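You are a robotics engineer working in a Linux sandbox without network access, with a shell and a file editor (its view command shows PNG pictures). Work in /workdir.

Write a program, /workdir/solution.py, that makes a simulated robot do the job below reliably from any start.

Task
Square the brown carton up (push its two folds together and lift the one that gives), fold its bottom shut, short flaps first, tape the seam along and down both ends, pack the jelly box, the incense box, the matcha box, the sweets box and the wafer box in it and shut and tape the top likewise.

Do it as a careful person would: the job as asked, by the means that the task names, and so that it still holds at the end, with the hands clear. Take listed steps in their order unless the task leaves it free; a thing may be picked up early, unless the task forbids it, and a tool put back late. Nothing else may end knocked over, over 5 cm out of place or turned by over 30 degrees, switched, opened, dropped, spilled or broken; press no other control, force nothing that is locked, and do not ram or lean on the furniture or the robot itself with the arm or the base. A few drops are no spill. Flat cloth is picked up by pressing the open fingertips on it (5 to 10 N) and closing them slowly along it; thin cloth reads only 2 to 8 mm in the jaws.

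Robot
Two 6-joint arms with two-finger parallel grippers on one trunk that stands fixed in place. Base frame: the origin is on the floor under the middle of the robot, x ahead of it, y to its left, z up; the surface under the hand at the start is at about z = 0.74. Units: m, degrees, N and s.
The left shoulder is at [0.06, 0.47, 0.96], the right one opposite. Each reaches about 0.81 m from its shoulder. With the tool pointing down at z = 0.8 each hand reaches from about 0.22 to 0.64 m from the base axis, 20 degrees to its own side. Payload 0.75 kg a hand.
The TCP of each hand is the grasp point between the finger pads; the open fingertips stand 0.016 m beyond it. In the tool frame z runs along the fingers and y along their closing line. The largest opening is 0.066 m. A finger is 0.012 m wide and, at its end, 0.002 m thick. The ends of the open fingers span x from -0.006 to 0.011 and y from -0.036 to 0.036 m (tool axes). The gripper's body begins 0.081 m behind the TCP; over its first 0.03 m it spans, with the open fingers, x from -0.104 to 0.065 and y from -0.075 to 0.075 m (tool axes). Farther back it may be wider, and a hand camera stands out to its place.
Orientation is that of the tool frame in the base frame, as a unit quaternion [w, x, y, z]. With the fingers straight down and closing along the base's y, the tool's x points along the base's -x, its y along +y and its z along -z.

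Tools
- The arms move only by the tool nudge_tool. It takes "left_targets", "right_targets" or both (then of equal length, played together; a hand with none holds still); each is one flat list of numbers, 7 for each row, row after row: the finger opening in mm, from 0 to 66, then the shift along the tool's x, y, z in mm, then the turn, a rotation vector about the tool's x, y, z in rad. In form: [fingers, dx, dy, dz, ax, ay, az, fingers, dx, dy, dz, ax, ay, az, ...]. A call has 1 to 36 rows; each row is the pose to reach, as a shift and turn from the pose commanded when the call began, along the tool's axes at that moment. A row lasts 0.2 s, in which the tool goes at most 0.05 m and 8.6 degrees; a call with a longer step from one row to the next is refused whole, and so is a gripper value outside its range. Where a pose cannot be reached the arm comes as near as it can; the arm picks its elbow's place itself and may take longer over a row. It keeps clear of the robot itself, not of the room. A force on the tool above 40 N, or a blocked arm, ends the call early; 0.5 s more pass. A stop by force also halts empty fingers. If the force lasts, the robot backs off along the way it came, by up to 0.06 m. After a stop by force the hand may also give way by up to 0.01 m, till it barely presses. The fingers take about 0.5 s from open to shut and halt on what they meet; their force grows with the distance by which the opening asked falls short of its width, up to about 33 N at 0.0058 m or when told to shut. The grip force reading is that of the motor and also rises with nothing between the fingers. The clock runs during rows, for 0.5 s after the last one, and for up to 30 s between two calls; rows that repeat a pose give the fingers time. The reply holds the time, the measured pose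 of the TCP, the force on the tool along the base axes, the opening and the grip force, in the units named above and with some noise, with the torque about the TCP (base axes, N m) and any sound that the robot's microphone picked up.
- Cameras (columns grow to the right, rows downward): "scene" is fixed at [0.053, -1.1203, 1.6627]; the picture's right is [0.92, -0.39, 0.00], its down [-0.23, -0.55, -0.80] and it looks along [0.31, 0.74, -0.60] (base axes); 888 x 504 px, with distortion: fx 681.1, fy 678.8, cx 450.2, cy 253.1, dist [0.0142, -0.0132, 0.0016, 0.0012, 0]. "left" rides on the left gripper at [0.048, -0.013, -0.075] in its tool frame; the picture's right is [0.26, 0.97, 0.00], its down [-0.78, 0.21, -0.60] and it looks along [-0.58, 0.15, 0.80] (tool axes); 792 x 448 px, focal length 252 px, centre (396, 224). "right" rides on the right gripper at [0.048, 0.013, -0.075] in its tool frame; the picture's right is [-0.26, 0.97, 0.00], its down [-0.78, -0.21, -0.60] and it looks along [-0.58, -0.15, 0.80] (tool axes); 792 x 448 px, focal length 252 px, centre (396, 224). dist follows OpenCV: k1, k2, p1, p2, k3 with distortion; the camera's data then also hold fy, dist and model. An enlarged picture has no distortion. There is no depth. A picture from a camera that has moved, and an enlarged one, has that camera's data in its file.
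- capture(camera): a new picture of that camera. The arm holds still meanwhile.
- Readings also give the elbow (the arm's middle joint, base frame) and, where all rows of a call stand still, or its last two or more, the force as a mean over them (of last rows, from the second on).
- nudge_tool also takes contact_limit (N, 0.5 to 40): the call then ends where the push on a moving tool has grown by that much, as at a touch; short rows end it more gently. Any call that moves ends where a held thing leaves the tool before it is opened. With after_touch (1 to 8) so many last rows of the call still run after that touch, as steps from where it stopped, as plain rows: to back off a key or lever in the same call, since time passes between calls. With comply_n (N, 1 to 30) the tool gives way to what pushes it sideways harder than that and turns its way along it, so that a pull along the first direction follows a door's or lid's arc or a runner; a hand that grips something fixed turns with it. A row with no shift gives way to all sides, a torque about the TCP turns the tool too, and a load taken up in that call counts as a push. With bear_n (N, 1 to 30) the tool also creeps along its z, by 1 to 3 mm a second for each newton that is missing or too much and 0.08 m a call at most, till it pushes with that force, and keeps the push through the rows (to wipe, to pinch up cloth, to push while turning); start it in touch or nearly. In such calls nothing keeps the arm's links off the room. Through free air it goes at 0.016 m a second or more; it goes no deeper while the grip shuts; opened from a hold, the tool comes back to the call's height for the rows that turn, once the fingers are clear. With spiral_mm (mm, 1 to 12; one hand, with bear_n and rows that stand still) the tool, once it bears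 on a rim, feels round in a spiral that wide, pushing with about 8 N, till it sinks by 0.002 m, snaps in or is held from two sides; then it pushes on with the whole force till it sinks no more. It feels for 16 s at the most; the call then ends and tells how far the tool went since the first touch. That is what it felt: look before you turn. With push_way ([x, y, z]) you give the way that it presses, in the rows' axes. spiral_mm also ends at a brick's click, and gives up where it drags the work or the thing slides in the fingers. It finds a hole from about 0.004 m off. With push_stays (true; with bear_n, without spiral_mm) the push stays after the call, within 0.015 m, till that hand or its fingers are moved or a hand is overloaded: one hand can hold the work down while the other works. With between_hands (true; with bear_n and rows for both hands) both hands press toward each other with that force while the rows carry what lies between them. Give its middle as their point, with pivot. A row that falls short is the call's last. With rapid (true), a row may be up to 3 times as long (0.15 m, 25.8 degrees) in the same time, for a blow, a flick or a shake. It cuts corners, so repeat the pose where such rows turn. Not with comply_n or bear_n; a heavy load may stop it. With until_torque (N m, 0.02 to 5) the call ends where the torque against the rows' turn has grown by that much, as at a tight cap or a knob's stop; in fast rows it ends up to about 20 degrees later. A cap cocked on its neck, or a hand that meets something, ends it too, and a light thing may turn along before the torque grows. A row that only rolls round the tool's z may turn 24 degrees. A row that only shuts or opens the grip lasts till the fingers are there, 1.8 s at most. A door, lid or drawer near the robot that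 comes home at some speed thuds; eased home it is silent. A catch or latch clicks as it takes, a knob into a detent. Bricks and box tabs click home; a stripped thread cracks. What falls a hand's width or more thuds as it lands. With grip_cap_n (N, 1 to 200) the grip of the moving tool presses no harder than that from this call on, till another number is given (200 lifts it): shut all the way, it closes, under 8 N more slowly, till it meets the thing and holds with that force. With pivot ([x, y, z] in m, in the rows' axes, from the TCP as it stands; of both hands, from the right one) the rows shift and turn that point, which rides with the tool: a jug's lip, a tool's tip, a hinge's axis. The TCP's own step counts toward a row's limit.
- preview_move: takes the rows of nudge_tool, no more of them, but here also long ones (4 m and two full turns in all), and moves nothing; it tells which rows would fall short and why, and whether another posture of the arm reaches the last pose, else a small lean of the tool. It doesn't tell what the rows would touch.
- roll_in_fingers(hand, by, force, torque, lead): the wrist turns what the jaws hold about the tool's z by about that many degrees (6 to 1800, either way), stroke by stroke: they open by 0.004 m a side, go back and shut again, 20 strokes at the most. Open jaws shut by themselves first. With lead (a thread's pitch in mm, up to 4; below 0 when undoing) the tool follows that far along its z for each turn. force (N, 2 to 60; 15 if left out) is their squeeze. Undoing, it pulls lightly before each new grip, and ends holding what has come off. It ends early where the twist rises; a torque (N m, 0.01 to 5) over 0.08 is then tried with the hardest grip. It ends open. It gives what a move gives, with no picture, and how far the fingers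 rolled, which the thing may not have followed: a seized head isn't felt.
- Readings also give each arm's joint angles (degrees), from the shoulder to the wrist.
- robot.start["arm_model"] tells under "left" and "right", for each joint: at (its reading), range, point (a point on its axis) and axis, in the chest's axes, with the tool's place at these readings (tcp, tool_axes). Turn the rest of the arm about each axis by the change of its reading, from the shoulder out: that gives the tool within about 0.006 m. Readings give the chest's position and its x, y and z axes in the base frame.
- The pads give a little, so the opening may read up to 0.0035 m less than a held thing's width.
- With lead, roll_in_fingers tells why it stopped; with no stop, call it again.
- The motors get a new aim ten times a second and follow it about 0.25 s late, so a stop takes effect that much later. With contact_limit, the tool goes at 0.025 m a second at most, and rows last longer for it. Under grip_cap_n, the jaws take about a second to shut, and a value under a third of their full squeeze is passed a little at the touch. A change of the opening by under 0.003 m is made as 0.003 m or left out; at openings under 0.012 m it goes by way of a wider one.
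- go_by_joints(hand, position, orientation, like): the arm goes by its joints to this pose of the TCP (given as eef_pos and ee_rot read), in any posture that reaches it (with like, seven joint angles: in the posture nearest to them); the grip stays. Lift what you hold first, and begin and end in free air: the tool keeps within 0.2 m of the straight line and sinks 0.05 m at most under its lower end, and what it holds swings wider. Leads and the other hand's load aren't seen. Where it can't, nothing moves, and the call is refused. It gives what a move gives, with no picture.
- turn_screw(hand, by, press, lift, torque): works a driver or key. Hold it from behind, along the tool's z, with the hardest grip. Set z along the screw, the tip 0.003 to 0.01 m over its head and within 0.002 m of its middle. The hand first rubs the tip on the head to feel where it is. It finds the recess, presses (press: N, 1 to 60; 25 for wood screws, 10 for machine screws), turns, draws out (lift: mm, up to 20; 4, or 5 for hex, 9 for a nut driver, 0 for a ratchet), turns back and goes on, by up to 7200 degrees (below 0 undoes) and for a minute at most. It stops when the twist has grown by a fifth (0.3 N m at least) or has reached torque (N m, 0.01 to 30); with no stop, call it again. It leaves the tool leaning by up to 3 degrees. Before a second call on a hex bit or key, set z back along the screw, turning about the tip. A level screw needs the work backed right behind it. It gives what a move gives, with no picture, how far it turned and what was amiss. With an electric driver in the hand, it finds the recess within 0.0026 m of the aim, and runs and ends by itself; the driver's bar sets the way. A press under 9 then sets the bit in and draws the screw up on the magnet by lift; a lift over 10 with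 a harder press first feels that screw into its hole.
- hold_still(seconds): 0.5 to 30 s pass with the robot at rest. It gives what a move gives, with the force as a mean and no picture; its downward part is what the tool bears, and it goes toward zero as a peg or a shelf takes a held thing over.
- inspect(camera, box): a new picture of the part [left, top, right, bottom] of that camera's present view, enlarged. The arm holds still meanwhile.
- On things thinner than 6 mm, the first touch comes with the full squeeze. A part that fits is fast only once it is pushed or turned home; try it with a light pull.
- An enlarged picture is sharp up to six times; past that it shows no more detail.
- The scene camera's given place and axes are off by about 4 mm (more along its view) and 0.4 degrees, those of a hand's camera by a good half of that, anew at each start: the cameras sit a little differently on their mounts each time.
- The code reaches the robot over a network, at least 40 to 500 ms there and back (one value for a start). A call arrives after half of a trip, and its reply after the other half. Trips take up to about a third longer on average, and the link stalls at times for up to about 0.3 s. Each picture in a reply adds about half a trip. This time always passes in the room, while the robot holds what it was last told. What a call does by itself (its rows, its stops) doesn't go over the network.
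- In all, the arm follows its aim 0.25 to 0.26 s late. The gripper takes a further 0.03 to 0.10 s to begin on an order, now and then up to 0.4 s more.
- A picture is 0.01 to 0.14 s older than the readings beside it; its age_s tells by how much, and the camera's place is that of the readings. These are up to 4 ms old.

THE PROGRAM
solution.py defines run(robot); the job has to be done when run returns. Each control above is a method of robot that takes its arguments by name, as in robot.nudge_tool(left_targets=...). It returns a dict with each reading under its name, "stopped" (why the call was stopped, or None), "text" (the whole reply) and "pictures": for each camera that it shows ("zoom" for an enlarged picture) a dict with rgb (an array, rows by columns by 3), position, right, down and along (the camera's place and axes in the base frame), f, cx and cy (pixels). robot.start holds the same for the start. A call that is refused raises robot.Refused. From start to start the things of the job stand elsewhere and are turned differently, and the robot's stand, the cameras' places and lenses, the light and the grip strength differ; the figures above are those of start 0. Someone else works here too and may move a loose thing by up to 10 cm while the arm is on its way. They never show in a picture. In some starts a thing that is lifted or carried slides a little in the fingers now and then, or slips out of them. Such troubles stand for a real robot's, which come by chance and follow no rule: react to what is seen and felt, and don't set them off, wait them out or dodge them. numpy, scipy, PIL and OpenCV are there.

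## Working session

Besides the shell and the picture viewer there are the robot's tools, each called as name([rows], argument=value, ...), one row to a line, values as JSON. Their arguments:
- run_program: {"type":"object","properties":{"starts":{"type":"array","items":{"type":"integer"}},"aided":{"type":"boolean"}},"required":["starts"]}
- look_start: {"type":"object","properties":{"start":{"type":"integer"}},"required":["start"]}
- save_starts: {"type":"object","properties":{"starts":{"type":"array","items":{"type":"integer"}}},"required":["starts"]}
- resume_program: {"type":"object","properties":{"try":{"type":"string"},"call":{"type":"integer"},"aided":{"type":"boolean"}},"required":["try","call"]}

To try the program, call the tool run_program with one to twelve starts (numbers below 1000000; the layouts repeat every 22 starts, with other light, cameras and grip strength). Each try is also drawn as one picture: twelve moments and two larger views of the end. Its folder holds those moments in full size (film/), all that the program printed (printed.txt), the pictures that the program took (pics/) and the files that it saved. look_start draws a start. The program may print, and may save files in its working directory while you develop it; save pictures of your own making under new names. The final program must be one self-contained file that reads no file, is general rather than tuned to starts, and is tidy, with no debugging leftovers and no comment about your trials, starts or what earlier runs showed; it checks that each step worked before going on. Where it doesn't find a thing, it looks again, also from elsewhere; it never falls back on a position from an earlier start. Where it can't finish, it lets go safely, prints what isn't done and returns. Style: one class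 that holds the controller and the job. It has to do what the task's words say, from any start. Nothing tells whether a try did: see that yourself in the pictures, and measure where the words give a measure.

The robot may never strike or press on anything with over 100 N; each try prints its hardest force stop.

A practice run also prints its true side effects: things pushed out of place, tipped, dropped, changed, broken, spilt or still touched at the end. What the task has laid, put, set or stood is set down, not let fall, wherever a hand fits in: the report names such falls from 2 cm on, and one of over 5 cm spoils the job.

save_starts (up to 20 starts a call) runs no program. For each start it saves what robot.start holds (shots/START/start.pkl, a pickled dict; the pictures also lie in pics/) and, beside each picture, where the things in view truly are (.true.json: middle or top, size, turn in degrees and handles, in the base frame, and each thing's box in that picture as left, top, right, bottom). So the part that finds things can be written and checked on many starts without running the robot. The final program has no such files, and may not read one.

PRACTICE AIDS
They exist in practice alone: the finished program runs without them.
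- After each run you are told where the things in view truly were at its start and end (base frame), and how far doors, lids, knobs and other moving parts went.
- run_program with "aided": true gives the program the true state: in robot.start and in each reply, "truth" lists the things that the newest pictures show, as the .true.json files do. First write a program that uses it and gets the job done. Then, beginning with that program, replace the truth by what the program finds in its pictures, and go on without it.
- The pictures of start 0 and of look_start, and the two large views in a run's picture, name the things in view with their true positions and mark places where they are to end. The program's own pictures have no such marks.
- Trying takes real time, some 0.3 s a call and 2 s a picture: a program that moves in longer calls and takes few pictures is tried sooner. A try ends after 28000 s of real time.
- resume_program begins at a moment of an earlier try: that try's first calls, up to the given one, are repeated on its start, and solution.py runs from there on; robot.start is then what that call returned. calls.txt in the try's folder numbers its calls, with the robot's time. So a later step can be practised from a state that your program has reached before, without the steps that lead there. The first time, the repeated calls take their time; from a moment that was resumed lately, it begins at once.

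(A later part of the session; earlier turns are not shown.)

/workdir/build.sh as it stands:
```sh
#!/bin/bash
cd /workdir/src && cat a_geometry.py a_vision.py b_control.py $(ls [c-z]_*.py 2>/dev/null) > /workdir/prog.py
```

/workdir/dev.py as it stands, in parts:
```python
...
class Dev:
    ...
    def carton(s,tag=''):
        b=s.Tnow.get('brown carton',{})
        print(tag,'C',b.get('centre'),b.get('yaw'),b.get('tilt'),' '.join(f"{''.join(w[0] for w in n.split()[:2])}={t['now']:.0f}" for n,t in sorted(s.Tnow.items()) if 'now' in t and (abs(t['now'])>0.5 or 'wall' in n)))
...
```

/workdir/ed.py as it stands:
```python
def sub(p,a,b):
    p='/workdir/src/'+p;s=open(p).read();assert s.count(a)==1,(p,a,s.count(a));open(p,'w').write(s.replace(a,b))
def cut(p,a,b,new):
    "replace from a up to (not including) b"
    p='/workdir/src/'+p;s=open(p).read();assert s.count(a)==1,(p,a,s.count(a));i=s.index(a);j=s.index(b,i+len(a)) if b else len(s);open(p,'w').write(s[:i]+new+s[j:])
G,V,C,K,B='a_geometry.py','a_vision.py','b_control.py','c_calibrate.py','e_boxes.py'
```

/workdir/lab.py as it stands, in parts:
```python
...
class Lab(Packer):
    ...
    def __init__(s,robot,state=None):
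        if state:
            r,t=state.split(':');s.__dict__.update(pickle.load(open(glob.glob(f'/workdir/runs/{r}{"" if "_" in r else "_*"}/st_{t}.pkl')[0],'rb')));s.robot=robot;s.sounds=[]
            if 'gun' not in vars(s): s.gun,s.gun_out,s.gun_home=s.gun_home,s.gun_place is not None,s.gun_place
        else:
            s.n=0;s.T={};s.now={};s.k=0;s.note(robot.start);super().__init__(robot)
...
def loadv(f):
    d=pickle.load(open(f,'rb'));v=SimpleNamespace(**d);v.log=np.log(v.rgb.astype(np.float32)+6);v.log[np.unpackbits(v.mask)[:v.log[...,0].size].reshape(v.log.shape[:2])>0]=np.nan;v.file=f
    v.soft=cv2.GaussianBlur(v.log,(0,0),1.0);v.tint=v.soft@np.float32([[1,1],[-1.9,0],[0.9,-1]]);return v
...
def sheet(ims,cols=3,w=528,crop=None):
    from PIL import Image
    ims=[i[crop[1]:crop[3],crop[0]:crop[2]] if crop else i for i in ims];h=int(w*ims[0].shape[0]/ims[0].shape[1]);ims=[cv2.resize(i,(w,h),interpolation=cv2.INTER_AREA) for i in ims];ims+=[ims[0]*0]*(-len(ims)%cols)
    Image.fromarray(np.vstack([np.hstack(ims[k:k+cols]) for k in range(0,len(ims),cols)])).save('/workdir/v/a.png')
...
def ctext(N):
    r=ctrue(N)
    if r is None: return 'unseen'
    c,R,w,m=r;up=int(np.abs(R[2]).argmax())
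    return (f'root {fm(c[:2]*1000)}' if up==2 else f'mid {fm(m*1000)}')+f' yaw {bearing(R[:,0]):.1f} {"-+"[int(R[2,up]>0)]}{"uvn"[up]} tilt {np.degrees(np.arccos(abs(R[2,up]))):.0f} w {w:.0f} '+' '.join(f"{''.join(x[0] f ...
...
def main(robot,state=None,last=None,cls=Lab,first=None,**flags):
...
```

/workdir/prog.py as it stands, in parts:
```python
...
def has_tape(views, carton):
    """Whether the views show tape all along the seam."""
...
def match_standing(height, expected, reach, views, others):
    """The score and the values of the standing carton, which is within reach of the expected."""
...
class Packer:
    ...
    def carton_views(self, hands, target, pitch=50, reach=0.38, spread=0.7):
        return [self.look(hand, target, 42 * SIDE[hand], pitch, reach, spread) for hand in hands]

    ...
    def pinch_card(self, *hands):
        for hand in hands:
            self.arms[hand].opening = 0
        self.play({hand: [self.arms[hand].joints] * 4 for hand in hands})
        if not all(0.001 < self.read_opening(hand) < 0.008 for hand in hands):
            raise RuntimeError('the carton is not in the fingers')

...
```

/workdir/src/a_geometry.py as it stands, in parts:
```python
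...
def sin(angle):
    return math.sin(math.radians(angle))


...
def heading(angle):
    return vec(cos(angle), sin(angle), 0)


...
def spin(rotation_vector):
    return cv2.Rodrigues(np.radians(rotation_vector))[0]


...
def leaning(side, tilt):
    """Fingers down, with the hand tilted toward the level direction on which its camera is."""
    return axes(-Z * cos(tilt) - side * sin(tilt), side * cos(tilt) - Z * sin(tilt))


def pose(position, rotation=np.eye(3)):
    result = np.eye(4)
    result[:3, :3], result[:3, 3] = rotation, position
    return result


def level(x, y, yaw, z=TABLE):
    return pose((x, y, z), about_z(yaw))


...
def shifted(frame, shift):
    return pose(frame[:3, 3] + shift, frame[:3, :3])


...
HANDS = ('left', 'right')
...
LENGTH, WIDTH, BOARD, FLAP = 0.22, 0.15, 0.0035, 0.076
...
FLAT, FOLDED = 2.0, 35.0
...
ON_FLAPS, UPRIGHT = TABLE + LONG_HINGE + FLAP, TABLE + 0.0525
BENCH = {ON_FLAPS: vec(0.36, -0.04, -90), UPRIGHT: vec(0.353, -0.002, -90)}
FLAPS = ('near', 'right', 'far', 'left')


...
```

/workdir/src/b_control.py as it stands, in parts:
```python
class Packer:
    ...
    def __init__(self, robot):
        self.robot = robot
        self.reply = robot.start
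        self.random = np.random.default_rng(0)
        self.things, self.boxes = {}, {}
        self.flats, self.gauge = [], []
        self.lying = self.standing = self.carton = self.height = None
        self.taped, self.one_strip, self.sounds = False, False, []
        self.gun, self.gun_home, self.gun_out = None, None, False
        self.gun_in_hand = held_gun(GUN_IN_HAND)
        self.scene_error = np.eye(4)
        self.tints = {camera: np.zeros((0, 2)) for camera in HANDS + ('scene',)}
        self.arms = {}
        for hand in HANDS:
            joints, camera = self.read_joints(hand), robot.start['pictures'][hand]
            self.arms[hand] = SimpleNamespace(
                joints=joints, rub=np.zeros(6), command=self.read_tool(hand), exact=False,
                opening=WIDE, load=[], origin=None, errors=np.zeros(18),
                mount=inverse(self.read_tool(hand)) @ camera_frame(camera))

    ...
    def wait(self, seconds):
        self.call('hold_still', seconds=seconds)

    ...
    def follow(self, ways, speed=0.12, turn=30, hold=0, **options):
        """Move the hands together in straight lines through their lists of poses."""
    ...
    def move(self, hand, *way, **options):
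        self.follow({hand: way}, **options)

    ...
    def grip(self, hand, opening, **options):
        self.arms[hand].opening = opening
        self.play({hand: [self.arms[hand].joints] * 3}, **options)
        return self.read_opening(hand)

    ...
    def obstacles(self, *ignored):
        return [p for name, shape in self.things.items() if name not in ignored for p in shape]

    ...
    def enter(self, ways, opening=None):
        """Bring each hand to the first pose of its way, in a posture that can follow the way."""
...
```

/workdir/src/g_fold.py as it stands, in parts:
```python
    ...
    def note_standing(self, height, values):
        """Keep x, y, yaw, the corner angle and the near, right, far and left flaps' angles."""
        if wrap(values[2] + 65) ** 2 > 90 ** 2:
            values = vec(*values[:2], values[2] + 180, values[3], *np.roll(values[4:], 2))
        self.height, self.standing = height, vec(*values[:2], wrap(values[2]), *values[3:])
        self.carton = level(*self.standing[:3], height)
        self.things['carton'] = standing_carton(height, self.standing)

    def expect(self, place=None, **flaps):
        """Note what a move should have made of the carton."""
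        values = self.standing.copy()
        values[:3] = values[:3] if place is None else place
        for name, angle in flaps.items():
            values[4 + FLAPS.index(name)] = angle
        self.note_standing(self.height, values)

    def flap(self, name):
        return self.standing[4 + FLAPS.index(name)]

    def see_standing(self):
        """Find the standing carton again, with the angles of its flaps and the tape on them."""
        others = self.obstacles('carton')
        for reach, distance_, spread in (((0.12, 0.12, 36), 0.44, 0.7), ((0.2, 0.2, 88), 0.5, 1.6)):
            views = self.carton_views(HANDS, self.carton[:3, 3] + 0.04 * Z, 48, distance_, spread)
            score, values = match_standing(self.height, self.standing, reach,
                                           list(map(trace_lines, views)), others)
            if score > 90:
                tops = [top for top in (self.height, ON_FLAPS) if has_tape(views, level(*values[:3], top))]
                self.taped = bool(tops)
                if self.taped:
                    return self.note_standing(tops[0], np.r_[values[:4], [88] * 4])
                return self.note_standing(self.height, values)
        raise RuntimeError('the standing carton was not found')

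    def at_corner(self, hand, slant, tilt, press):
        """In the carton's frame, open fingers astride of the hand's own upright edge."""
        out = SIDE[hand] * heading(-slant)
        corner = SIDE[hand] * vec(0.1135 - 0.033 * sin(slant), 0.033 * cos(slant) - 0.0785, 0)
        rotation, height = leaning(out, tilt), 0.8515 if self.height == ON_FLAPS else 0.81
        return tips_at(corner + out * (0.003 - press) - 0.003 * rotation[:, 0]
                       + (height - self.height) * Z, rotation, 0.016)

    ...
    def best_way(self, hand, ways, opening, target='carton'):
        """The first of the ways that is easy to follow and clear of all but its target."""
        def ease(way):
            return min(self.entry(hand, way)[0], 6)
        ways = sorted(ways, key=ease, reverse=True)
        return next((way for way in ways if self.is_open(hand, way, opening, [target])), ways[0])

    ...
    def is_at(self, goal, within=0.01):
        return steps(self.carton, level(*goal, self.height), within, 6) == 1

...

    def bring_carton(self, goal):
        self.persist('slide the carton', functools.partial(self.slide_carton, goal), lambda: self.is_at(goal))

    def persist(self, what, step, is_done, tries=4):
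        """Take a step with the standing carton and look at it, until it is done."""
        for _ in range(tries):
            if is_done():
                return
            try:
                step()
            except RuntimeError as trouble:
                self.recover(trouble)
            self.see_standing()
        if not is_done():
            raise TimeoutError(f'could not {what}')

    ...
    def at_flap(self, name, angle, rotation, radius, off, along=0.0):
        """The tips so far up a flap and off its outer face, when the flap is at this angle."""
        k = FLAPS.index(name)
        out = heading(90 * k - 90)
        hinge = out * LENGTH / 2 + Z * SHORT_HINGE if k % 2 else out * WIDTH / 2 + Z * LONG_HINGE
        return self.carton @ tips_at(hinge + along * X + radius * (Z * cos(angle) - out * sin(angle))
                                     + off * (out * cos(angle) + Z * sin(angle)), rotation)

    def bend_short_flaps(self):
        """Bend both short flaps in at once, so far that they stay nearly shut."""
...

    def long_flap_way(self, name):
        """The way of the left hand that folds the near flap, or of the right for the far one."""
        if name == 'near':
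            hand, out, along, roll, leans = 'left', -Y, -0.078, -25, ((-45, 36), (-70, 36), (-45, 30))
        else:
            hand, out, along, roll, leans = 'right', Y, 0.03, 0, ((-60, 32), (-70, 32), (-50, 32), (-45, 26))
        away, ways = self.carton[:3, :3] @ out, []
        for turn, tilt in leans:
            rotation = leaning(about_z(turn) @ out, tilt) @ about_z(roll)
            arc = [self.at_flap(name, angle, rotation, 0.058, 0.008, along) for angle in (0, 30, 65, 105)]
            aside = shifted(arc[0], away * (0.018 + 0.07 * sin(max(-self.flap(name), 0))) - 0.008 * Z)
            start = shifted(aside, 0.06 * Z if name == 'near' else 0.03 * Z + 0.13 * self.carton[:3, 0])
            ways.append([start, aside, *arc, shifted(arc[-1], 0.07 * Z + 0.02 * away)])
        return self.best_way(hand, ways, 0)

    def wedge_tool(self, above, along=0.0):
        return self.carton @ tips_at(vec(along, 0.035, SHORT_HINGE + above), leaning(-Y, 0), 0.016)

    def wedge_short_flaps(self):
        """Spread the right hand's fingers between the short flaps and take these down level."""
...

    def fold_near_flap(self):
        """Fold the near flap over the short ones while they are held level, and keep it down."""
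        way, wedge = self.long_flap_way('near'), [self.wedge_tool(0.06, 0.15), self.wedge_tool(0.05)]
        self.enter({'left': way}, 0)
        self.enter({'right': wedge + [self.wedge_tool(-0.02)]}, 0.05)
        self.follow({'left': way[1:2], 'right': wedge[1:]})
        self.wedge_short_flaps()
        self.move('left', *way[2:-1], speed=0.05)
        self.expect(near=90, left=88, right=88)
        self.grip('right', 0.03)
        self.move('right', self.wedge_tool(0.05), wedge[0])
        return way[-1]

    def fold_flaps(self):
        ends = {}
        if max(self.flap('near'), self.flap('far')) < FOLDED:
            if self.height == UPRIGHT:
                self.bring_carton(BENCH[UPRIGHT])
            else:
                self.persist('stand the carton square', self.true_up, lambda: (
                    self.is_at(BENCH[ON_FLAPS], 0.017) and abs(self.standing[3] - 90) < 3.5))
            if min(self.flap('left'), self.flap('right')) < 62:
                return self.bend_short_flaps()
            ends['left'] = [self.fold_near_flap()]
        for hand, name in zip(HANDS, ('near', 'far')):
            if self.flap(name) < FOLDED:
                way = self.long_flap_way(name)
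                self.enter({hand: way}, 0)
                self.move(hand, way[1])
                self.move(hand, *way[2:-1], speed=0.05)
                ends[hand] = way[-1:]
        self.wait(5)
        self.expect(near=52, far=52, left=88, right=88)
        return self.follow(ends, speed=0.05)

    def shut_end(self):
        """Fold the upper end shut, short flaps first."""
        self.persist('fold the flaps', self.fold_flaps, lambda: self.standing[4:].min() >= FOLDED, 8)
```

```bash
cd /workdir && python3 - <<'EOF'
from ed import *
F='g_fold.py'
cut(F,"    def long_flap_way(self","    def wedge_tool(self",'''    def far_flap_way(self):
        """The way on which the right hand's shut fingers push the far flap down."""
        away, ways = self.carton[:3, 1], []
        for turn, tilt in ((30, 32), (20, 32), (40, 32), (45, 26)):
            arc = [self.at_flap('far', angle, leaning(heading(turn), tilt), 0.058, 0.008, 0.03)
                   for angle in (0, 30, 65, 105)]
            aside = shifted(arc[0], away * (0.018 + 0.07 * sin(max(-self.flap('far'), 0))) - 0.008 * Z)
            ways.append([shifted(aside, 0.03 * Z + 0.13 * self.carton[:3, 0]), aside, *arc,
                         shifted(arc[-1], 0.07 * Z + 0.02 * away)])
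        return self.best_way('right', ways, 0)

    def near_flap_way(self):
        """The way on which the left hand turns the near flap by its corner, which does not push
        the carton away, and then presses it down with the outer finger."""
        ways, first = [], self.flap('near')
        for tilt in (55, 65, 45):
            def at(angle, turned, off, opening=0.0):
                turn = spin(-turned * X)
                return shifted(self.at_flap('near', angle, turn @ leaning(-X, tilt), 0.058, off, -0.087),
                               self.carton[:3, :3] @ turn @ Y * opening / 2)
            held = [at(angle, angle, BOARD / 2) for angle in np.linspace(first, 50, 4)]
            pressed = [at(angle, turned, 0.006, 0.034)
                       for angle, turned in ((50, 25), (62, 0), (80, -12), (105, -12))]
            down = at(105, -12, 0.008)
            ways.append([held[0] @ pose(-0.07 * Z), *held, *pressed, down,
                         shifted(down, 0.07 * Z - 0.02 * self.carton[:3, 1])])
        return self.best_way('left', ways, 0.034)

''')
cut(F,"    def fold_near_flap(self","    def shut_end(self",'''    def fold_near_flap(self):
        """Fold the near flap over the short ones while they are held level, and keep it down."""
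        way, wedge = self.near_flap_way(), [self.wedge_tool(0.06, 0.15), self.wedge_tool(0.05)]
        self.enter({'left': way}, 0.04)
        self.enter({'right': wedge + [self.wedge_tool(-0.02)]}, 0.05)
        self.follow({'left': way[1:2], 'right': wedge[1:]})
        self.wedge_short_flaps()
        self.pinch_card('left')
        self.move('left', *way[2:5], speed=0.05, turn=20)
        self.grip('left', 0.034)
        self.move('left', *way[5:9], speed=0.05)
        self.arms['left'].opening = 0.012
        self.move('left', way[9], speed=0.05, hold=1)
        self.expect(near=90, left=88, right=88)
        self.grip('right', 0.03)
        self.move('right', self.wedge_tool(0.05), wedge[0])
        return way[-1:]

    def press_near_flap(self):
        """Press the half shut near flap down, and keep it so."""
        way = self.near_flap_way()
        self.enter({'left': [way[-1], way[-2]]}, 0.012)
        self.move('left', shifted(way[-1], -0.02 * self.carton[:3, 1]), way[-2], speed=0.05)
        return way[-1:]

    def fold_flaps(self):
        if max(self.flap('near'), self.flap('far')) >= FOLDED:
            ends = {'left': self.press_near_flap()}
        else:
            shorts = self.flap('left'), self.flap('right')
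            if self.height == UPRIGHT or max(shorts) > 45 or abs(self.standing[2] + 90) > 35:
                self.bring_carton(BENCH[self.height], 0.017 if self.height == ON_FLAPS else 0.01)
            if self.height == ON_FLAPS and max(shorts) <= 45:
                self.persist('stand the carton square', self.true_up, lambda: (
                    self.is_at(BENCH[ON_FLAPS], 0.017) and abs(self.standing[3] - 90) < 3.5))
            if min(shorts) < 62:
                return self.bend_short_flaps()
            ends = {'left': self.fold_near_flap()}
        if self.flap('far') < FOLDED:
            way = self.far_flap_way()
            self.enter({'right': way}, 0)
            self.move('right', way[1])
            self.move('right', *way[2:-1], speed=0.05)
            ends['right'] = way[-1:]
        self.wait(5)
        self.expect(near=52, far=52, left=88, right=88)
        return self.follow(ends, speed=0.05)

''')
cut(F,"    def bring_carton(self","    def persist(self",'''    def bring_carton(self, goal, within=0.01):
        self.persist('slide the carton', functools.partial(self.slide_carton, goal),
                     lambda: self.is_at(goal, within))

''')
sub(F,'''        for _ in range(tries):
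            if is_done():''','''        if not self.seen:
            self.see_standing()
        for _ in range(tries):
            if is_done():''')
cut(F,"    def see_standing(self","    def at_corner(self",'''    def see_standing(self):
        """Find the standing carton again, with the angles of its flaps and the tape on them."""
        others, self.seen = self.obstacles('carton'), False
        guesses = [self.standing] + [np.r_[self.standing[:4], flaps] for flaps in FLAP_STATES]
        for reach, distance_, spread in (((0.12, 0.12, 36), 0.44, 0.7), ((0.2, 0.2, 88), 0.5, 1.6)):
            views = self.carton_views(HANDS, self.carton[:3, 3] + 0.04 * Z, 48, distance_, spread)
            views, best = list(map(trace_lines, views)), (0, None)
            for guess in guesses:
                best = max(best, match_standing(self.height, guess, reach, views, others),
                           key=lambda match: match[0])
                if best[0] > 200:
                    break
            score, values = best
            if score > 110:
                tops = [top for top in (self.height, ON_FLAPS) if has_tape(views, level(*values[:3], top))]
                self.seen, self.taped = True, bool(tops)
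                if self.taped:
                    return self.note_standing(tops[0], np.r_[values[:4], [88] * 4])
                return self.note_standing(self.height, values)
        raise RuntimeError('the standing carton was not found')

''')
sub(G,"FLAPS = ('near', 'right', 'far', 'left')","FLAPS = ('near', 'right', 'far', 'left')\nFLAP_STATES = ((0, 75, 0, 75), (52, 88, 52, 88), (0, 0, 0, 0), (88, 88, 88, 88))")
sub(C,"self.taped, self.one_strip, self.sounds = False, False, []","self.seen, self.taped, self.one_strip, self.sounds = False, False, False, []")
sub('../lab.py',"            if 'gun' not in vars(s)","            s.__dict__.setdefault('seen',True)\n            if 'gun' not in vars(s)")
EOF
./build.sh; for k in 2 10; do echo "== $k"; cut -c1-200 runs/087_start$k/log.txt | sed -n '/parked/,$p' | grep -v "roll_tape [sf][ti]\|see_held"; done
```

```text
== 2
[parked call 141 t=385]
#146 see_lying 428,-161,-97,2 | root 426,-158 yaw -96.9 +n tilt 0 w 2 
#151 see_lying 415,-153,-91,2 | root 412,-151 yaw -91.0 +n tilt 0 w 2 
#179 calibrate 414.0,-153.2,-91.0,2.0 | root 412,-151 yaw -91.0 +n tilt 0 w 2 
#193 see_lying 423,-117,-92,89 | root 422,-115 yaw -92.1 +n tilt 0 w 89 
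#206 true 353,-37,-88,87,-1,0,0,-0 err 2,-2,0,-0,1,-0,0,-0 score 468  
[stand call 206 t=630]
#216 true 354,-38,-86,88,-1,78,0,78 err 2,-2,-0,0,1,1,-1,1 score 419  
#229 wedge_short_flaps mid 354,-36,866 yaw 94.4 -v tilt 0 w 89 lb=93 rb=93
#241 true 348,-38,-101,90,53,87,52,87 err 1,-2,0,-0,0,1,-0,1 score 412  
[shut call 241 t=747]
#251 true 384,-138,-38,87,52,89,51,89 err 0,-3,-1,-0,1,1,0,1 score 368  
#274 roll_tape seam rrrrrrrrr
#275 roll_tape second end rr
   !277 heard: snap
#286 put_gun_back at 260,-736,-13 true 257,-733,769,-13.0 tilt 0
#291 true 382,-129,-36,89,90,90,90,90 err 0,-2,-1,1,-2,-2,-2,-2 score 223 taped 
#293 tail_length left 62
#295 tail_length right 62
[taped call 295 t=947]
#305 true 371,-148,-89,89,90,90,90,90 err 2,-3,-0,-0,-2,-2,-2,-2 score 339 taped 
   low score 31
   low score 75
Trouble: the standing carton was not found
[over call 324 t=1063]
   !325 left hand out of reach, approached as far as the arm can: row 9 (row 9: the arm can't take that pose from this posture; short by 0.006 m and 3.0 degrees)
     q 57,10,86,-47,1,98 F-4,12,1
   !326 left hand out of reach, approached as far as the arm can: row 1 (row 1: the arm can't take that pose from this posture; short by 0.009 m and 6.0 degrees)
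     q 57,10,86,-48,0,97 F-3,12,2
   low score 54
   low score 56
Trouble: the standing carton was not found
   !349 stopped in row 17 (right hand): the force on the tool passed its limit at 47 N (the readings are from after the stop); the commanded pose is now the measured one
     q 41,47,59,-149,-55,-62 F3,-3,-1 60,14,107,42,24,120 F-2,-4,1
Trouble: a move was cut short: stopped in row 17 (right hand): the force on the tool passed its limit at 47 N (the readings are from after the stop); the commanded pose is now the measured one
   low score -27
   low score -24
Trouble: the standing carton was not found
   low score -86
   low score -29
Trouble: the standing carton was not found
Not done: packing the boxes, folding the top shut, taping the top
== 10
[parked call 172 t=417]
#178 see_lying 422,-151,-92,2 | root 420,-153 yaw -92.5 +n tilt 0 w 2 
#183 see_lying 412,-152,-90,2 | root 410,-154 yaw -90.6 +n tilt 0 w 2 
#213 calibrate 411.2,-151.8,-90.4,2.0 | root 410,-154 yaw -90.6 +n tilt 0 w 2 
#226 see_lying 420,-123,-91,89 | root 419,-125 yaw -91.2 +n tilt 0 w 89 
#239 true 352,-41,-88,87,-1,0,0,-0 err 2,1,0,0,1,2,-1,0 score 499  
[stand call 239 t=654]
#249 true 353,-43,-86,87,-1,78,-0,77 err 2,1,0,0,1,2,-1,0 score 409  
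#262 wedge_short_flaps mid 353,-43,866 yaw 94.9 -v tilt 0 w 88 lb=94 rb=93
#274 true 346,-44,-100,90,53,87,52,87 err 1,2,0,0,1,-0,-1,2 score 377  
[shut call 274 t=750]
#285 true 384,-142,-39,88,52,88,51,88 err 0,2,0,1,1,1,-1,1 score 379  
#308 roll_tape seam rrrrrrrr
#309 roll_tape second end rr
   !311 heard: snap
#320 put_gun_back at 517,-526,3 true 516,-528,769,2.0 tilt 0
#324 true 387,-132,-35,88,90,90,90,90 err 0,2,0,-0,-2,-2,-2,-2 score 249 taped 
#326 tail_length left 62
#328 tail_length right 66
[taped call 328 t=937]
#338 true 370,-131,-90,88,90,90,90,90 err 0,1,-0,1,-2,-2,-2,-2 score 275 taped 
#352 true 371,-130,-92,92,1,0,-1,-0 err 2,2,0,0,-0,0,1,0 score 485  
[over call 352 t=1021]
#362 true 353,-3,-89,92,1,0,-1,-0 err 2,1,0,0,-0,1,0,-1 score 496  
#371 true 352,-6,-91,92,-32,0,-32,-0 err 2,1,0,-0,2,1,1,-0 score 511  
#388 see_packed wafer -26,-11,-28 yaw -1 tilt 6 e1,-0,1 tilt6 | mid 352,-6,792 yaw 89.0 +v tilt 0 w 88 bb=90 bt=-32 fb=90 ft=-32 est 354,-5,-91,92,-30,1,-31,-0
#404 see_packed wafer -86,-9,-27 yaw 1 tilt 0 e1,1,1 | mid 351,-5,792 yaw 88.4 +v tilt 0 w 88 bb=90 bt=-31 fb=90 ft=-32 est 354,-5,-91,92,-30,1,-31,-0
#421 see_packed matcha 28,-11,-27 yaw -0 tilt 7 e2,4,0 tilt7; wafer -86,-9,-27 yaw 1 tilt 0 e1,1,1 | mid 351,-5,792 yaw 88.4 +v tilt 0 w 88 bb=90 bt=-31 fb=90 ft=-32 est 354,-5,-91,92,-30,1,-31,-0
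#437 see_packed matcha 88,-9,-26 yaw 3 tilt 0 e1,2,-0; wafer -80,-14,-27 yaw 3 tilt 0 e0,1,1 | mid 350,-8,792 yaw 89.9 +v tilt 0 w 88 bb=90 bt=-31 fb=90 ft=-32 est 354,-5,-91,92,-30,1,-31,-0
#454 see_packed jelly 27,-11,-30 yaw -0 tilt 6 e2,4,1 tilt6; matcha 88,-9,-26 yaw 3 tilt 0 e1,2,-0; wafer -80,-14,-27 yaw 3 tilt 0 e0,1,1 | mid 350,-8,792 yaw 89.9 +v tilt 0 w 88 bb=90 bt=-31 fb=90 ft
#470 see_packed jelly 27,-11,-30 yaw -0 tilt 6 e2,4,0 tilt6; incense -24,-7,-32 yaw -0 tilt 7 e1,-0,0 tilt7; matcha 88,-10,-26 yaw 3 tilt 0 e3,-8,-0; wafer -82,-15,-27 yaw 3 tilt 0 e1,1,-0 | mid 350,-
#486 see_packed jelly 28,-10,-30 yaw -0 tilt 6 e1,4,0 tilt6; incense -24,-7,-32 yaw -0 tilt 7 e1,-0,0 tilt7; matcha 88,-9,-26 yaw 3 tilt 0 e2,2,-0; wafer -82,-15,-27 yaw 3 tilt 0 e1,1,-0 | mid 350,-8,
#503 see_packed jelly 28,-10,-30 yaw -0 tilt 6 e1,4,1 tilt6; incense -24,-7,-32 yaw -0 tilt 7 e1,-0,0 tilt7; matcha 88,-9,-26 yaw 3 tilt 0 e4,-5,-15; sweets -0,-12,-0 yaw 1 tilt 5 e0,3,1 tilt5; wafer 
#519 see_packed jelly 25,-11,-30 yaw 1 tilt 6 e2,3,-0 tilt6; incense -20,-7,-33 yaw 3 tilt 6 e1,4,-3 tilt6; matcha 85,-8,-26 yaw 2 tilt 0 e3,-0,-14; sweets -26,-20,-2 yaw 2 tilt 6 e1,-0,0 tilt6; wafer
#535 see_packed jelly 25,-11,-30 yaw 1 tilt 6 e2,4,-0 tilt6; incense -19,-6,-33 yaw 3 tilt 6 e2,8,-10 tilt6; matcha 85,-8,-26 yaw 2 tilt 0 e5,5,-10; sweets -22,-18,-2 yaw 2 tilt 6 e-0,0,1 tilt6; wafer
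#551 see_packed jelly 25,-11,-30 yaw 1 tilt 6 e2,3,0 tilt6; incense -19,-6,-33 yaw 3 tilt 6 e2,9,-11 tilt6; matcha 85,-8,-26 yaw 2 tilt 0 e1,-8,0; sweets -20,-17,-2 yaw 1 tilt 6 e-0,0,1 tilt6; wafer -
#567 see_packed jelly 26,-11,-30 yaw 1 tilt 6 e2,3,0 tilt6; incense -19,-6,-33 yaw 3 tilt 6 e2,7,-9 tilt6; matcha 85,-8,-26 yaw 2 tilt 0 e2,-8,1; sweets -19,-17,-2 yaw 1 tilt 6 e0,0,1 tilt6; wafer -83
[packed call 567 t=1455]
#578 true 351,-6,-92,92,-32,77,-32,67 err 2,1,0,0,-0,1,-2,0 score 430  
#592 wedge_short_flaps mid 352,-5,792 yaw 87.9 +v tilt 0 w 88 bb=90 bt=-32 fb=90 ft=-32 lb=90 lt=99 rb=90 rt=88
#604 true 353,-5,-92,92,53,88,52,88 err 1,1,1,-0,0,1,-0,1 score 343  
[shut2 call 604 t=1567]
#615 true 385,-143,-40,92,53,88,52,88 err 0,2,-0,0,1,0,-2,2 score 321  
   !633 heard: rip, snap, rip
#638 roll_tape seam rrrrrrrr
#639 roll_tape second end rr
   !640 heard: snap, rip
   !641 heard: snap
#650 put_gun_back at 524,-525,3 true 523,-526,769,2.0 tilt 0
#654 true 386,-137,-39,92,90,90,90,90 err -0,2,1,-1,-2,-2,-2,-2 score 190 taped 
#656 tail_length left 78
#659 tail_length right 78
[done call 659 t=1757]
The carton is packed and taped.
```

```bash
cd /workdir && python3 - <<'EOF'
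import sys;sys.path.insert(0,'/workdir')
from lab import *
ims=[]
for f in sorted(glob.glob('/workdir/runs/087_start2/v03[0-2]*.pkl')):
    v=loadv(f);N={k:v.truth[k] for k in v.now};print(v.call,v.name,ctext(N));ims.append(v.rgb)
sheet(ims[-6:],3,440)
EOF
sed -n '305,320p' runs/087_start2/calls.txt | tr '\n' ';'
```

```text
303 left mid 371,-147,866 yaw 91.2 -v tilt 0 w 89 bb=90 fb=90 lb=90 rb=90
305 right mid 371,-148,866 yaw 91.3 -v tilt 0 w 89 bb=90 fb=90 lb=90 rb=90
316 left mid 378,-150,866 yaw 90.6 -v tilt 0 w 89 bb=90 fb=90 lb=90 rb=90
318 right mid 378,-150,866 yaw 90.6 -v tilt 0 w 89 bb=90 fb=90 lb=90 rb=90
320 left mid 378,-151,866 yaw 90.6 -v tilt 0 w 89 bb=90 fb=90 lb=90 rb=90
322 right mid 378,-151,866 yaw 90.6 -v tilt 0 w 89 bb=90 fb=90 lb=90 rb=90
305 976.6 s capture;306 989.1 s nudge_tool;307 993.7 s nudge_tool;308 1000.6 s nudge_tool;309 1002.4 s nudge_tool;310 1004.0 s nudge_tool;311 1012.4 s nudge_tool;312 1016.4 s nudge_tool;313 1018.0 s nudge_tool;314 1020.0 s nudge_tool;315 1026.4 s nudge_tool;316 1026.8 s capture;317 1034.2 s nudge_tool;318 1034.6 s capture;319 1041.5 s nudge_tool;320 1041.8 s capture;
```

View /workdir/v/a.png

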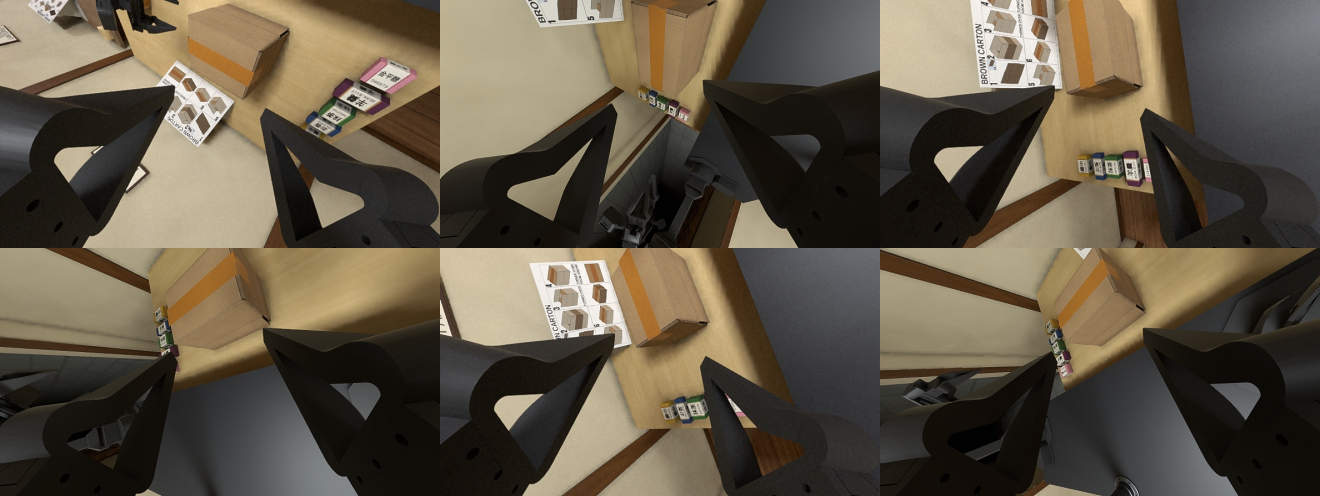

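```bash
cd /workdir && python3 - <<'EOF'
from ed import *
F='g_fold.py'
sub(F,"        guesses = [self.standing] + [np.r_[self.standing[:4], flaps] for flaps in FLAP_STATES]\n",
"""        guesses = [(self.height, self.standing[4:]), *((self.height, flaps) for flaps in FLAP_STATES),
                   (ON_FLAPS, FLAP_STATES[-1])]
""")
cut(F,"            views, best = list(map","        raise RuntimeError('the standing carton was not found')",'''            views, matches = list(map(trace_lines, views)), []
            for height, flaps in guesses:
                matches.append((*match_standing(height, np.r_[self.standing[:4], flaps], reach, views,
                                                others), height))
                if matches[-1][0] > 180:
                    break
            score, values, height = max(matches, key=lambda match: match[0])
            if score > 110:
                tops = [top for top in (height, ON_FLAPS) if has_tape(views, level(*values[:3], top))]
                self.seen, self.taped = True, bool(tops)
                if self.taped:
                    return self.note_standing(tops[0], np.r_[values[:4], [88] * 4])
                return self.note_standing(height, values)
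''')
EOF
./build.sh; cat > solution.py <<'EOF'
import sys;sys.path.insert(0,'/workdir')
from lab import *
class T(Step):
    chunk=4
    def wedge_short_flaps(s): super().wedge_short_flaps();s.on=1
    def wedge_tool(s,a,*b):
        if a==.05: s.on=0
        return super().wedge_tool(a,*b)
def run(robot): main(robot,'087_start9:stand','shut',cls=T)
EOF
```

```text
(no output)
```

resume_program(try="087_start9", call=252, aided=true)

```text
start 9: the program ran to its end; ended at 884 s after 47 calls; force stops 0; side effects: none; picture: runs/089_start9/film.png
truly, at the start (base frame, m): brown carton middle [0.46, -0.246, 0.742], turned -61.0 degrees; jelly box middle [0.475, 0.129, 0.756], turned -37.0 degrees; brown carton inside top [0.421, -0.268, 0.818], turned -61.0 degrees; incense box middle [0.437, -0.024, 0.754], turned 25.0 degrees; matcha box middle [0.622, -0.152, 0.759], turned 122.0 degrees; sweets box middle [0.339, 0.096, 0.756], turned 9.0 degrees; wafer box middle [0.628, 0.107, 0.758], turned -67.0 degrees; brown carton left bottom flap middle [0.369, -0.257, 0.748], turned to 0.0 degrees (shut 90.0, open 0.0); brown carton front bottom flap middle [0.383, -0.289, 0.742], turned to 0.0 degrees (shut 90.0, open 0.0); brown carton left wall middle [0.443, -0.216, 0.748], turned to 2.0 degrees (shut 90.0, open 0.0); brown carton left top flap middle [0.518, -0.175, 0.748], turned to 0.0 degrees (shut 90.0, open 0.0); brown carton front top flap middle [0.538, -0.203, 0.742], turned to 0.0 degrees (shut 90.0, open 0.0); brown carton back bottom flap middle [0.455, -0.42, 0.751], turned to 0.0 degrees (shut 90.0, open 0.0); brown carton back wall middle [0.533, -0.378, 0.751], turned to 178.0 degrees (shut 90.0, open 0.0); brown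 carton right bottom flap middle [0.476, -0.449, 0.744], turned to -0.0 degrees (shut 90.0, open 0.0); brown carton right wall middle [0.55, -0.408, 0.744], turned to 2.0 degrees (shut 90.0, open 0.0)
truly, at the end (base frame, m): brown carton middle [0.378, -0.082, 0.867], turned 77.0 degrees; jelly box middle [0.359, 0.21, 0.756], turned 90.0 degrees; incense box middle [0.498, 0.211, 0.754], turned 90.0 degrees; matcha box middle [0.429, 0.207, 0.759], turned -91.0 degrees; sweets box middle [0.292, 0.211, 0.756], turned 90.0 degrees; wafer box middle [0.565, 0.209, 0.758], turned -90.0 degrees; brown carton left wall middle [0.279, -0.17, 0.863], turned to 87.5 degrees (shut 90.0, open 0.0); brown carton left bottom flap middle [0.287, -0.133, 0.914], turned to 85.1 degrees (shut 90.0, open 0.0); red tape gun middle [0.481, -0.605, 0.769], turned 4.0 degrees; brown carton front bottom flap middle [0.374, -0.081, 0.956], turned to 1.1 degrees (shut 90.0, open 0.0); brown carton left top flap middle [0.282, -0.17, 0.778], turned to 0.1 degrees (shut 90.0, open 0.0); brown carton back bottom flap middle [0.256, -0.047, 0.937], turned to 51.1 degrees (shut 90.0, open 0.0)
truly, parts that move: brown carton left bottom flap turns from 90 (shut) to 0 (open) degrees: 0 at the start, 0 to 132.2 on the way, 85.1 at the end; brown carton front bottom flap turns from 90 (shut) to 0 (open) degrees: 0 at the start, 0 to 2.2 on the way, 1.1 at the end; brown carton left wall turns from 90 (shut) to 0 (open) degrees: 2 at the start, 2 to 91.9 on the way, 87.5 at the end; brown carton left top flap turns from 90 (shut) to 0 (open) degrees: 0 at the start, 0 to 0.1 on the way, 0.1 at the end; brown carton front top flap turns from 90 (shut) to 0 (open) degrees: 0 at the start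, -1.7 to 1.5 on the way, -1.1 at the end; brown carton back bottom flap turns from 90 (shut) to 0 (open) degrees: 0 at the start, -1 to 90.6 on the way, 51.1 at the end; brown carton back wall turns from 90 (shut) to 0 (open) degrees: 178 at the start, 88.1 to 178 on the way, 92.5 at the end; brown carton right bottom flap turns from 90 (shut) to 0 (open) degrees: -0 at the start, -0 to 131.3 on the way, 88.7 at the end
The carton is packed and taped. | troubles 0 cpu 34
```

```bash
cd /workdir && cut -c1-170 runs/089_start9/log.txt | head -30
```

```text
#262 true 350,-39,-87,88,-1,78,0,77 err 6,1,-0,1,1,0,-1,2 score 428  
#274 wedge_short_flaps mid 350,-38,866 yaw 92.6 -v tilt 0 w 89 lb=95 rb=93
 275 l tip -84,-77,109 F -6,-4,-0 o2 r tip 0,34,33 F -2,2,5 o61 | mid 350,-38,867 yaw 92.8 -v tilt 0 w 89 lb=95 rb=94
 276 l tip -85,-66,108 F -8,-9,0 o3 r tip -0,34,33 F -3,1,4 o61 | mid 349,-38,867 yaw 92.6 -v tilt 0 w 89 bb=11 lb=96 rb=94
 277 l tip -84,-54,104 F -7,-10,3 o3 r tip 1,35,33 F -2,1,5 o61 | mid 350,-38,867 yaw 92.6 -v tilt 0 w 88 bb=23 lb=96 rb=95
 278 l tip -85,-42,98 F -7,-11,2 o3 r tip 1,35,32 F -2,1,3 o61 | mid 350,-38,867 yaw 92.6 -v tilt 0 w 88 bb=36 lb=96 rb=95
 279 l tip -85,-34,92 F -6,-11,1 o3 r tip 1,35,32 F -1,1,3 o62 | mid 350,-38,867 yaw 92.4 -v tilt 0 w 88 bb=46 lb=96 rb=95
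 280 l tip -85,-35,91 F -6,-10,2 o34 r tip 1,35,32 F 3,-3,2 o62 | mid 351,-39,867 yaw 92.3 -v tilt 0 w 88 bb=33 lb=97 rb=96
 281 l tip -84,-26,90 F 5,7,2 o35 r tip 2,36,31 F 4,-2,1 o62 | mid 351,-39,866 yaw 92.4 -v tilt 0 w 88 bb=37 lb=97 rb=96
 282 l tip -82,-17,90 F 5,7,4 o35 r tip 3,37,31 F 5,-1,1 o62 | mid 353,-40,866 yaw 92.3 -v tilt 0 w 89 bb=48 lb=97 rb=96
 283 l tip -82,-3,78 F 7,8,2 o34 r tip 3,38,31 F 4,-1,2 o62 | mid 353,-41,866 yaw 92.1 -v tilt 0 w 89 bb=75 lb=97 rb=96
 284 l tip -81,1,63 F 3,1,16 o34 r tip 3,38,31 F 4,-2,2 o62 | mid 353,-41,866 yaw 92.2 -v tilt 0 w 89 bb=91 lb=97 rb=96
 285 l tip -83,-14,61 F 6,9,7 o12 r tip 3,37,31 F 5,-2,1 o62 | mid 353,-41,866 yaw 92.2 -v tilt 0 w 89 bb=91 lb=97 rb=96
 286 l tip -83,-14,61 F 5,8,7 o12 r tip 2,35,30 F 1,-0,2 o30 | mid 353,-41,866 yaw 92.2 -v tilt 0 w 89 bb=90 lb=90 rb=90
   low score 45
   low score 45
   low score 82
#296 true 304,-61,-103,88,51,85,1,89 err 0,0,0,-1,35,-50,83,1 score 134  
[shut call 296 t=841]
The carton is packed and taped.
```

```bash
cd /workdir; sed -n '/^def trace_lines/,/^def fit/p' src/a_vision.py | head -90; sed -n '/^def search/,/^def /p;/^def tape_contrasts/,/^def match/p' src/a_vision.py
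```

```text
def trace_lines(view):
    """Add maps that tell for twelve directions where a line runs, loosely and closely."""
    x, y = np.meshgrid(*[np.arange(-7, 8, dtype=np.float32)] * 2)
    slopes = []
    for angle in range(0, 180, 15):
        along, across = x * cos(angle) + y * sin(angle), y * cos(angle) - x * sin(angle)
        kernel = across * np.exp(-0.5 * ((along / 3) ** 2 + across ** 2))
        slopes.append(np.linalg.norm(cv2.filter2D(np.nan_to_num(view.log), -1, kernel), axis=2)
                      / (kernel * across).sum())
    blank = cv2.dilate(np.isnan(view.log[..., 0]).astype(np.uint8), np.ones((9, 9))) > 0
    blank[[0, -1]] = blank[:, [0, -1]] = True
    steepest, direction = np.max(slopes, axis=0), np.argmax(slopes, axis=0)
    ridge = cv2.morphologyEx(steepest, cv2.MORPH_TOPHAT, np.ones((7, 7), np.uint8))
    strength = np.clip((ridge - 0.8 * np.percentile(steepest[~blank], 30) - 0.004) / 0.018, 0, 1)
    strength *= steepest > 0.7 * cv2.dilate(steepest, np.ones((3, 3)))
    view.lines = [np.array([~blank * (cv2.dilate(strength * ((direction - k + 1) % 12 < 3),
                                                 np.ones((size, size))) - 0.35) for k in range(12)])
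                  for size in (7, 3)]
    return view


def line_scores(view, shape, others, motions, margin):
    """For each motion of a shape of thin boards, how much of their outlines the picture shows."""
    eye, rows = view.pose[:3, 3], []
    for p in shape:
        half = np.divide(p.size, 2)
        outline = np.array([(side * half * out + spot * along, along)
                            for along, out in ((X, Y), (Y, X)) for side in (1, -1)
                            for spot in np.arange(0.005 - half @ along, half @ along, 0.008)])
        outline = outline @ p.pose[:3, :3].T + (p.pose[:3, 3], 0 * X)
        rest = [other for other in shape + others if other is not p]
        rows.append(outline[~hidden(eye, outline[:, 0] + 0.008 * unit(eye - p.pose[:3, 3]), rest)])
    points, alongs = np.concatenate(rows).astype(np.float32).transpose(1, 0, 2)
    lines, scores = view.lines[margin < 0.005], []
    for some in np.array_split((inverse(view.pose) @ motions).astype(np.float32),
                               len(motions) // 1000 + 1):
        places, ahead = (pixels(view, ends @ some[:, :3, :3].transpose(0, 2, 1) + some[:, None, :3, 3])
                         for ends in (points, points + 0.002 * alongs))
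        right, down = (ahead - places).transpose(2, 0, 1)
        column, row = np.clip(places, 0, np.subtract(lines.shape[:0:-1], 1)).astype(int).transpose(2, 0, 1)
        direction = np.round(np.degrees(np.arctan2(down, right)) / 15).astype(int) % 12
        scores.append((lines[direction, row, column] * np.minimum(np.hypot(right, down), 1)).sum(1))
    return np.concatenate(scores)


def search(model, guess, reach, step, views, others=(), scoring=colour_scores):
    """The best score on a grid of x, y and yaw, the first three of the model's values."""
    xs, ys, yaws = (guess[k] + step[k] * np.arange(-(reach[k] // step[k]), reach[k] // step[k] + 1)
                    for k in range(3))
    places = np.array(list(itertools.product(xs, ys)))
    motions = np.tile(np.eye(4), (len(places), 1, 1))
    motions[:, :2, 3] = places - guess[:2]
    best = (-math.inf, guess)
    for yaw in yaws:
        shape = model(vec(*guess[:2], yaw, *guess[3:]))
        scores = sum(scoring(view, shape, list(others), motions, max(0.004, 0.7 * step[0]))
                     for view in views)
        if scores.max() > best[0]:
            best = (scores.max(), vec(*places[scores.argmax()], yaw, *guess[3:]))
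    return best


def match_edges(view, shape, others, window):
    """For the rim points in view, the first clear edge that a path out of the face crosses."""
    chosen = seen_rims(view, shape, others)
    points, outs, normals = (rows[chosen] for rows in rims(shape))
    places = project(view, points)
    along = project(view, points + 1e-3 * np.cross(normals, outs)) - places
    along /= np.linalg.norm(along, axis=1, keepdims=True) + 1e-9
    across = along[:, ::-1] * (1, -1)
    across *= np.sign(((project(view, points + 1e-3 * outs) - places) * across).sum(1))[:, None]
    scale = view.focal[0] / norm(shape[0].pose[:3, 3] - view.pose[:3, 3])
    half = max(window * scale, 2.0) + 1
    track = np.arange(-half, half + 0.01, 0.5)
    line = places[:, None] + across[:, None] * track[:, None]
    profile = sum(sample(view.log, line + k * along[:, None]) for k in (-1.5, 0, 1.5)) / 3
    clear = np.isfinite(profile).all((1, 2))
    slope = 2 * np.linalg.norm(
        gaussian_filter1d(np.nan_to_num(profile), 1.0, axis=1, order=1, mode='nearest'), axis=2)
    before, here, after = slope[:, :-2], slope[:, 1:-1], slope[:, 2:]
    peaks = (here > before) & (here >= after) & (here > np.maximum(0.05, 0.3 * slope.max(1))[:, None])
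    found = np.flatnonzero(clear & peaks.any(1))
    at = found, peaks[found].argmax(1)
    step = track[at[1] + 1] + 0.25 * (before - after)[at] / (before - 2 * here + after)[at]
    return SimpleNamespace(view=view, chosen=chosen[found], across=across[found], scale=scale,
                           places=places[found] + across[found] * step[:, None], tried=clear.sum())


def misses(match, points):
    return ((project(match.view, points[match.chosen]) - match.places) * match.across).sum(1)
def search(model, guess, reach, step, views, others=(), scoring=colour_scores):
    """The best score on a grid of x, y and yaw, the first three of the model's values."""
    xs, ys, yaws = (guess[k] + step[k] * np.arange(-(reach[k] // step[k]), reach[k] // step[k] + 1)
                    for k in range(3))
    places = np.array(list(itertools.product(xs, ys)))
    motions = np.tile(np.eye(4), (len(places), 1, 1))
    motions[:, :2, 3] = places - guess[:2]
    best = (-math.inf, guess)
    for yaw in yaws:
        shape = model(vec(*guess[:2], yaw, *guess[3:]))
        scores = sum(scoring(view, shape, list(others), motions, max(0.004, 0.7 * step[0]))
                     for view in views)
        if scores.max() > best[0]:
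            best = (scores.max(), vec(*places[scores.argmax()], yaw, *guess[3:]))
    return best


def match_edges(view, shape, others, window):
def tape_contrasts(views, carton, points):
    """For each view, how much warmer the carton is at these points than on both sides of them."""
    warmths = [[sample(view.tint, project(view, apply(carton, points + aside * Y)))[:, 1]
                for aside in (0, -0.05, 0.05)] for view in views]
    return np.array([middle - np.fmax(near, far) for middle, near, far in warmths])


def has_tape(views, carton):
    """Whether the views show tape all along the seam."""
    seam = np.array([(along, across, LONG_HINGE + 0.005) for along in np.linspace(-0.095, 0.095, 12)
                     for across in (-0.005, 0.005)])
    contrasts = tape_contrasts(views, carton, seam)
    seen = contrasts[np.isfinite(contrasts)]
    return len(seen) >= len(seam) and np.mean(seen > 0.3) > 0.85


def match_standing(height, expected, reach, views, others):
```

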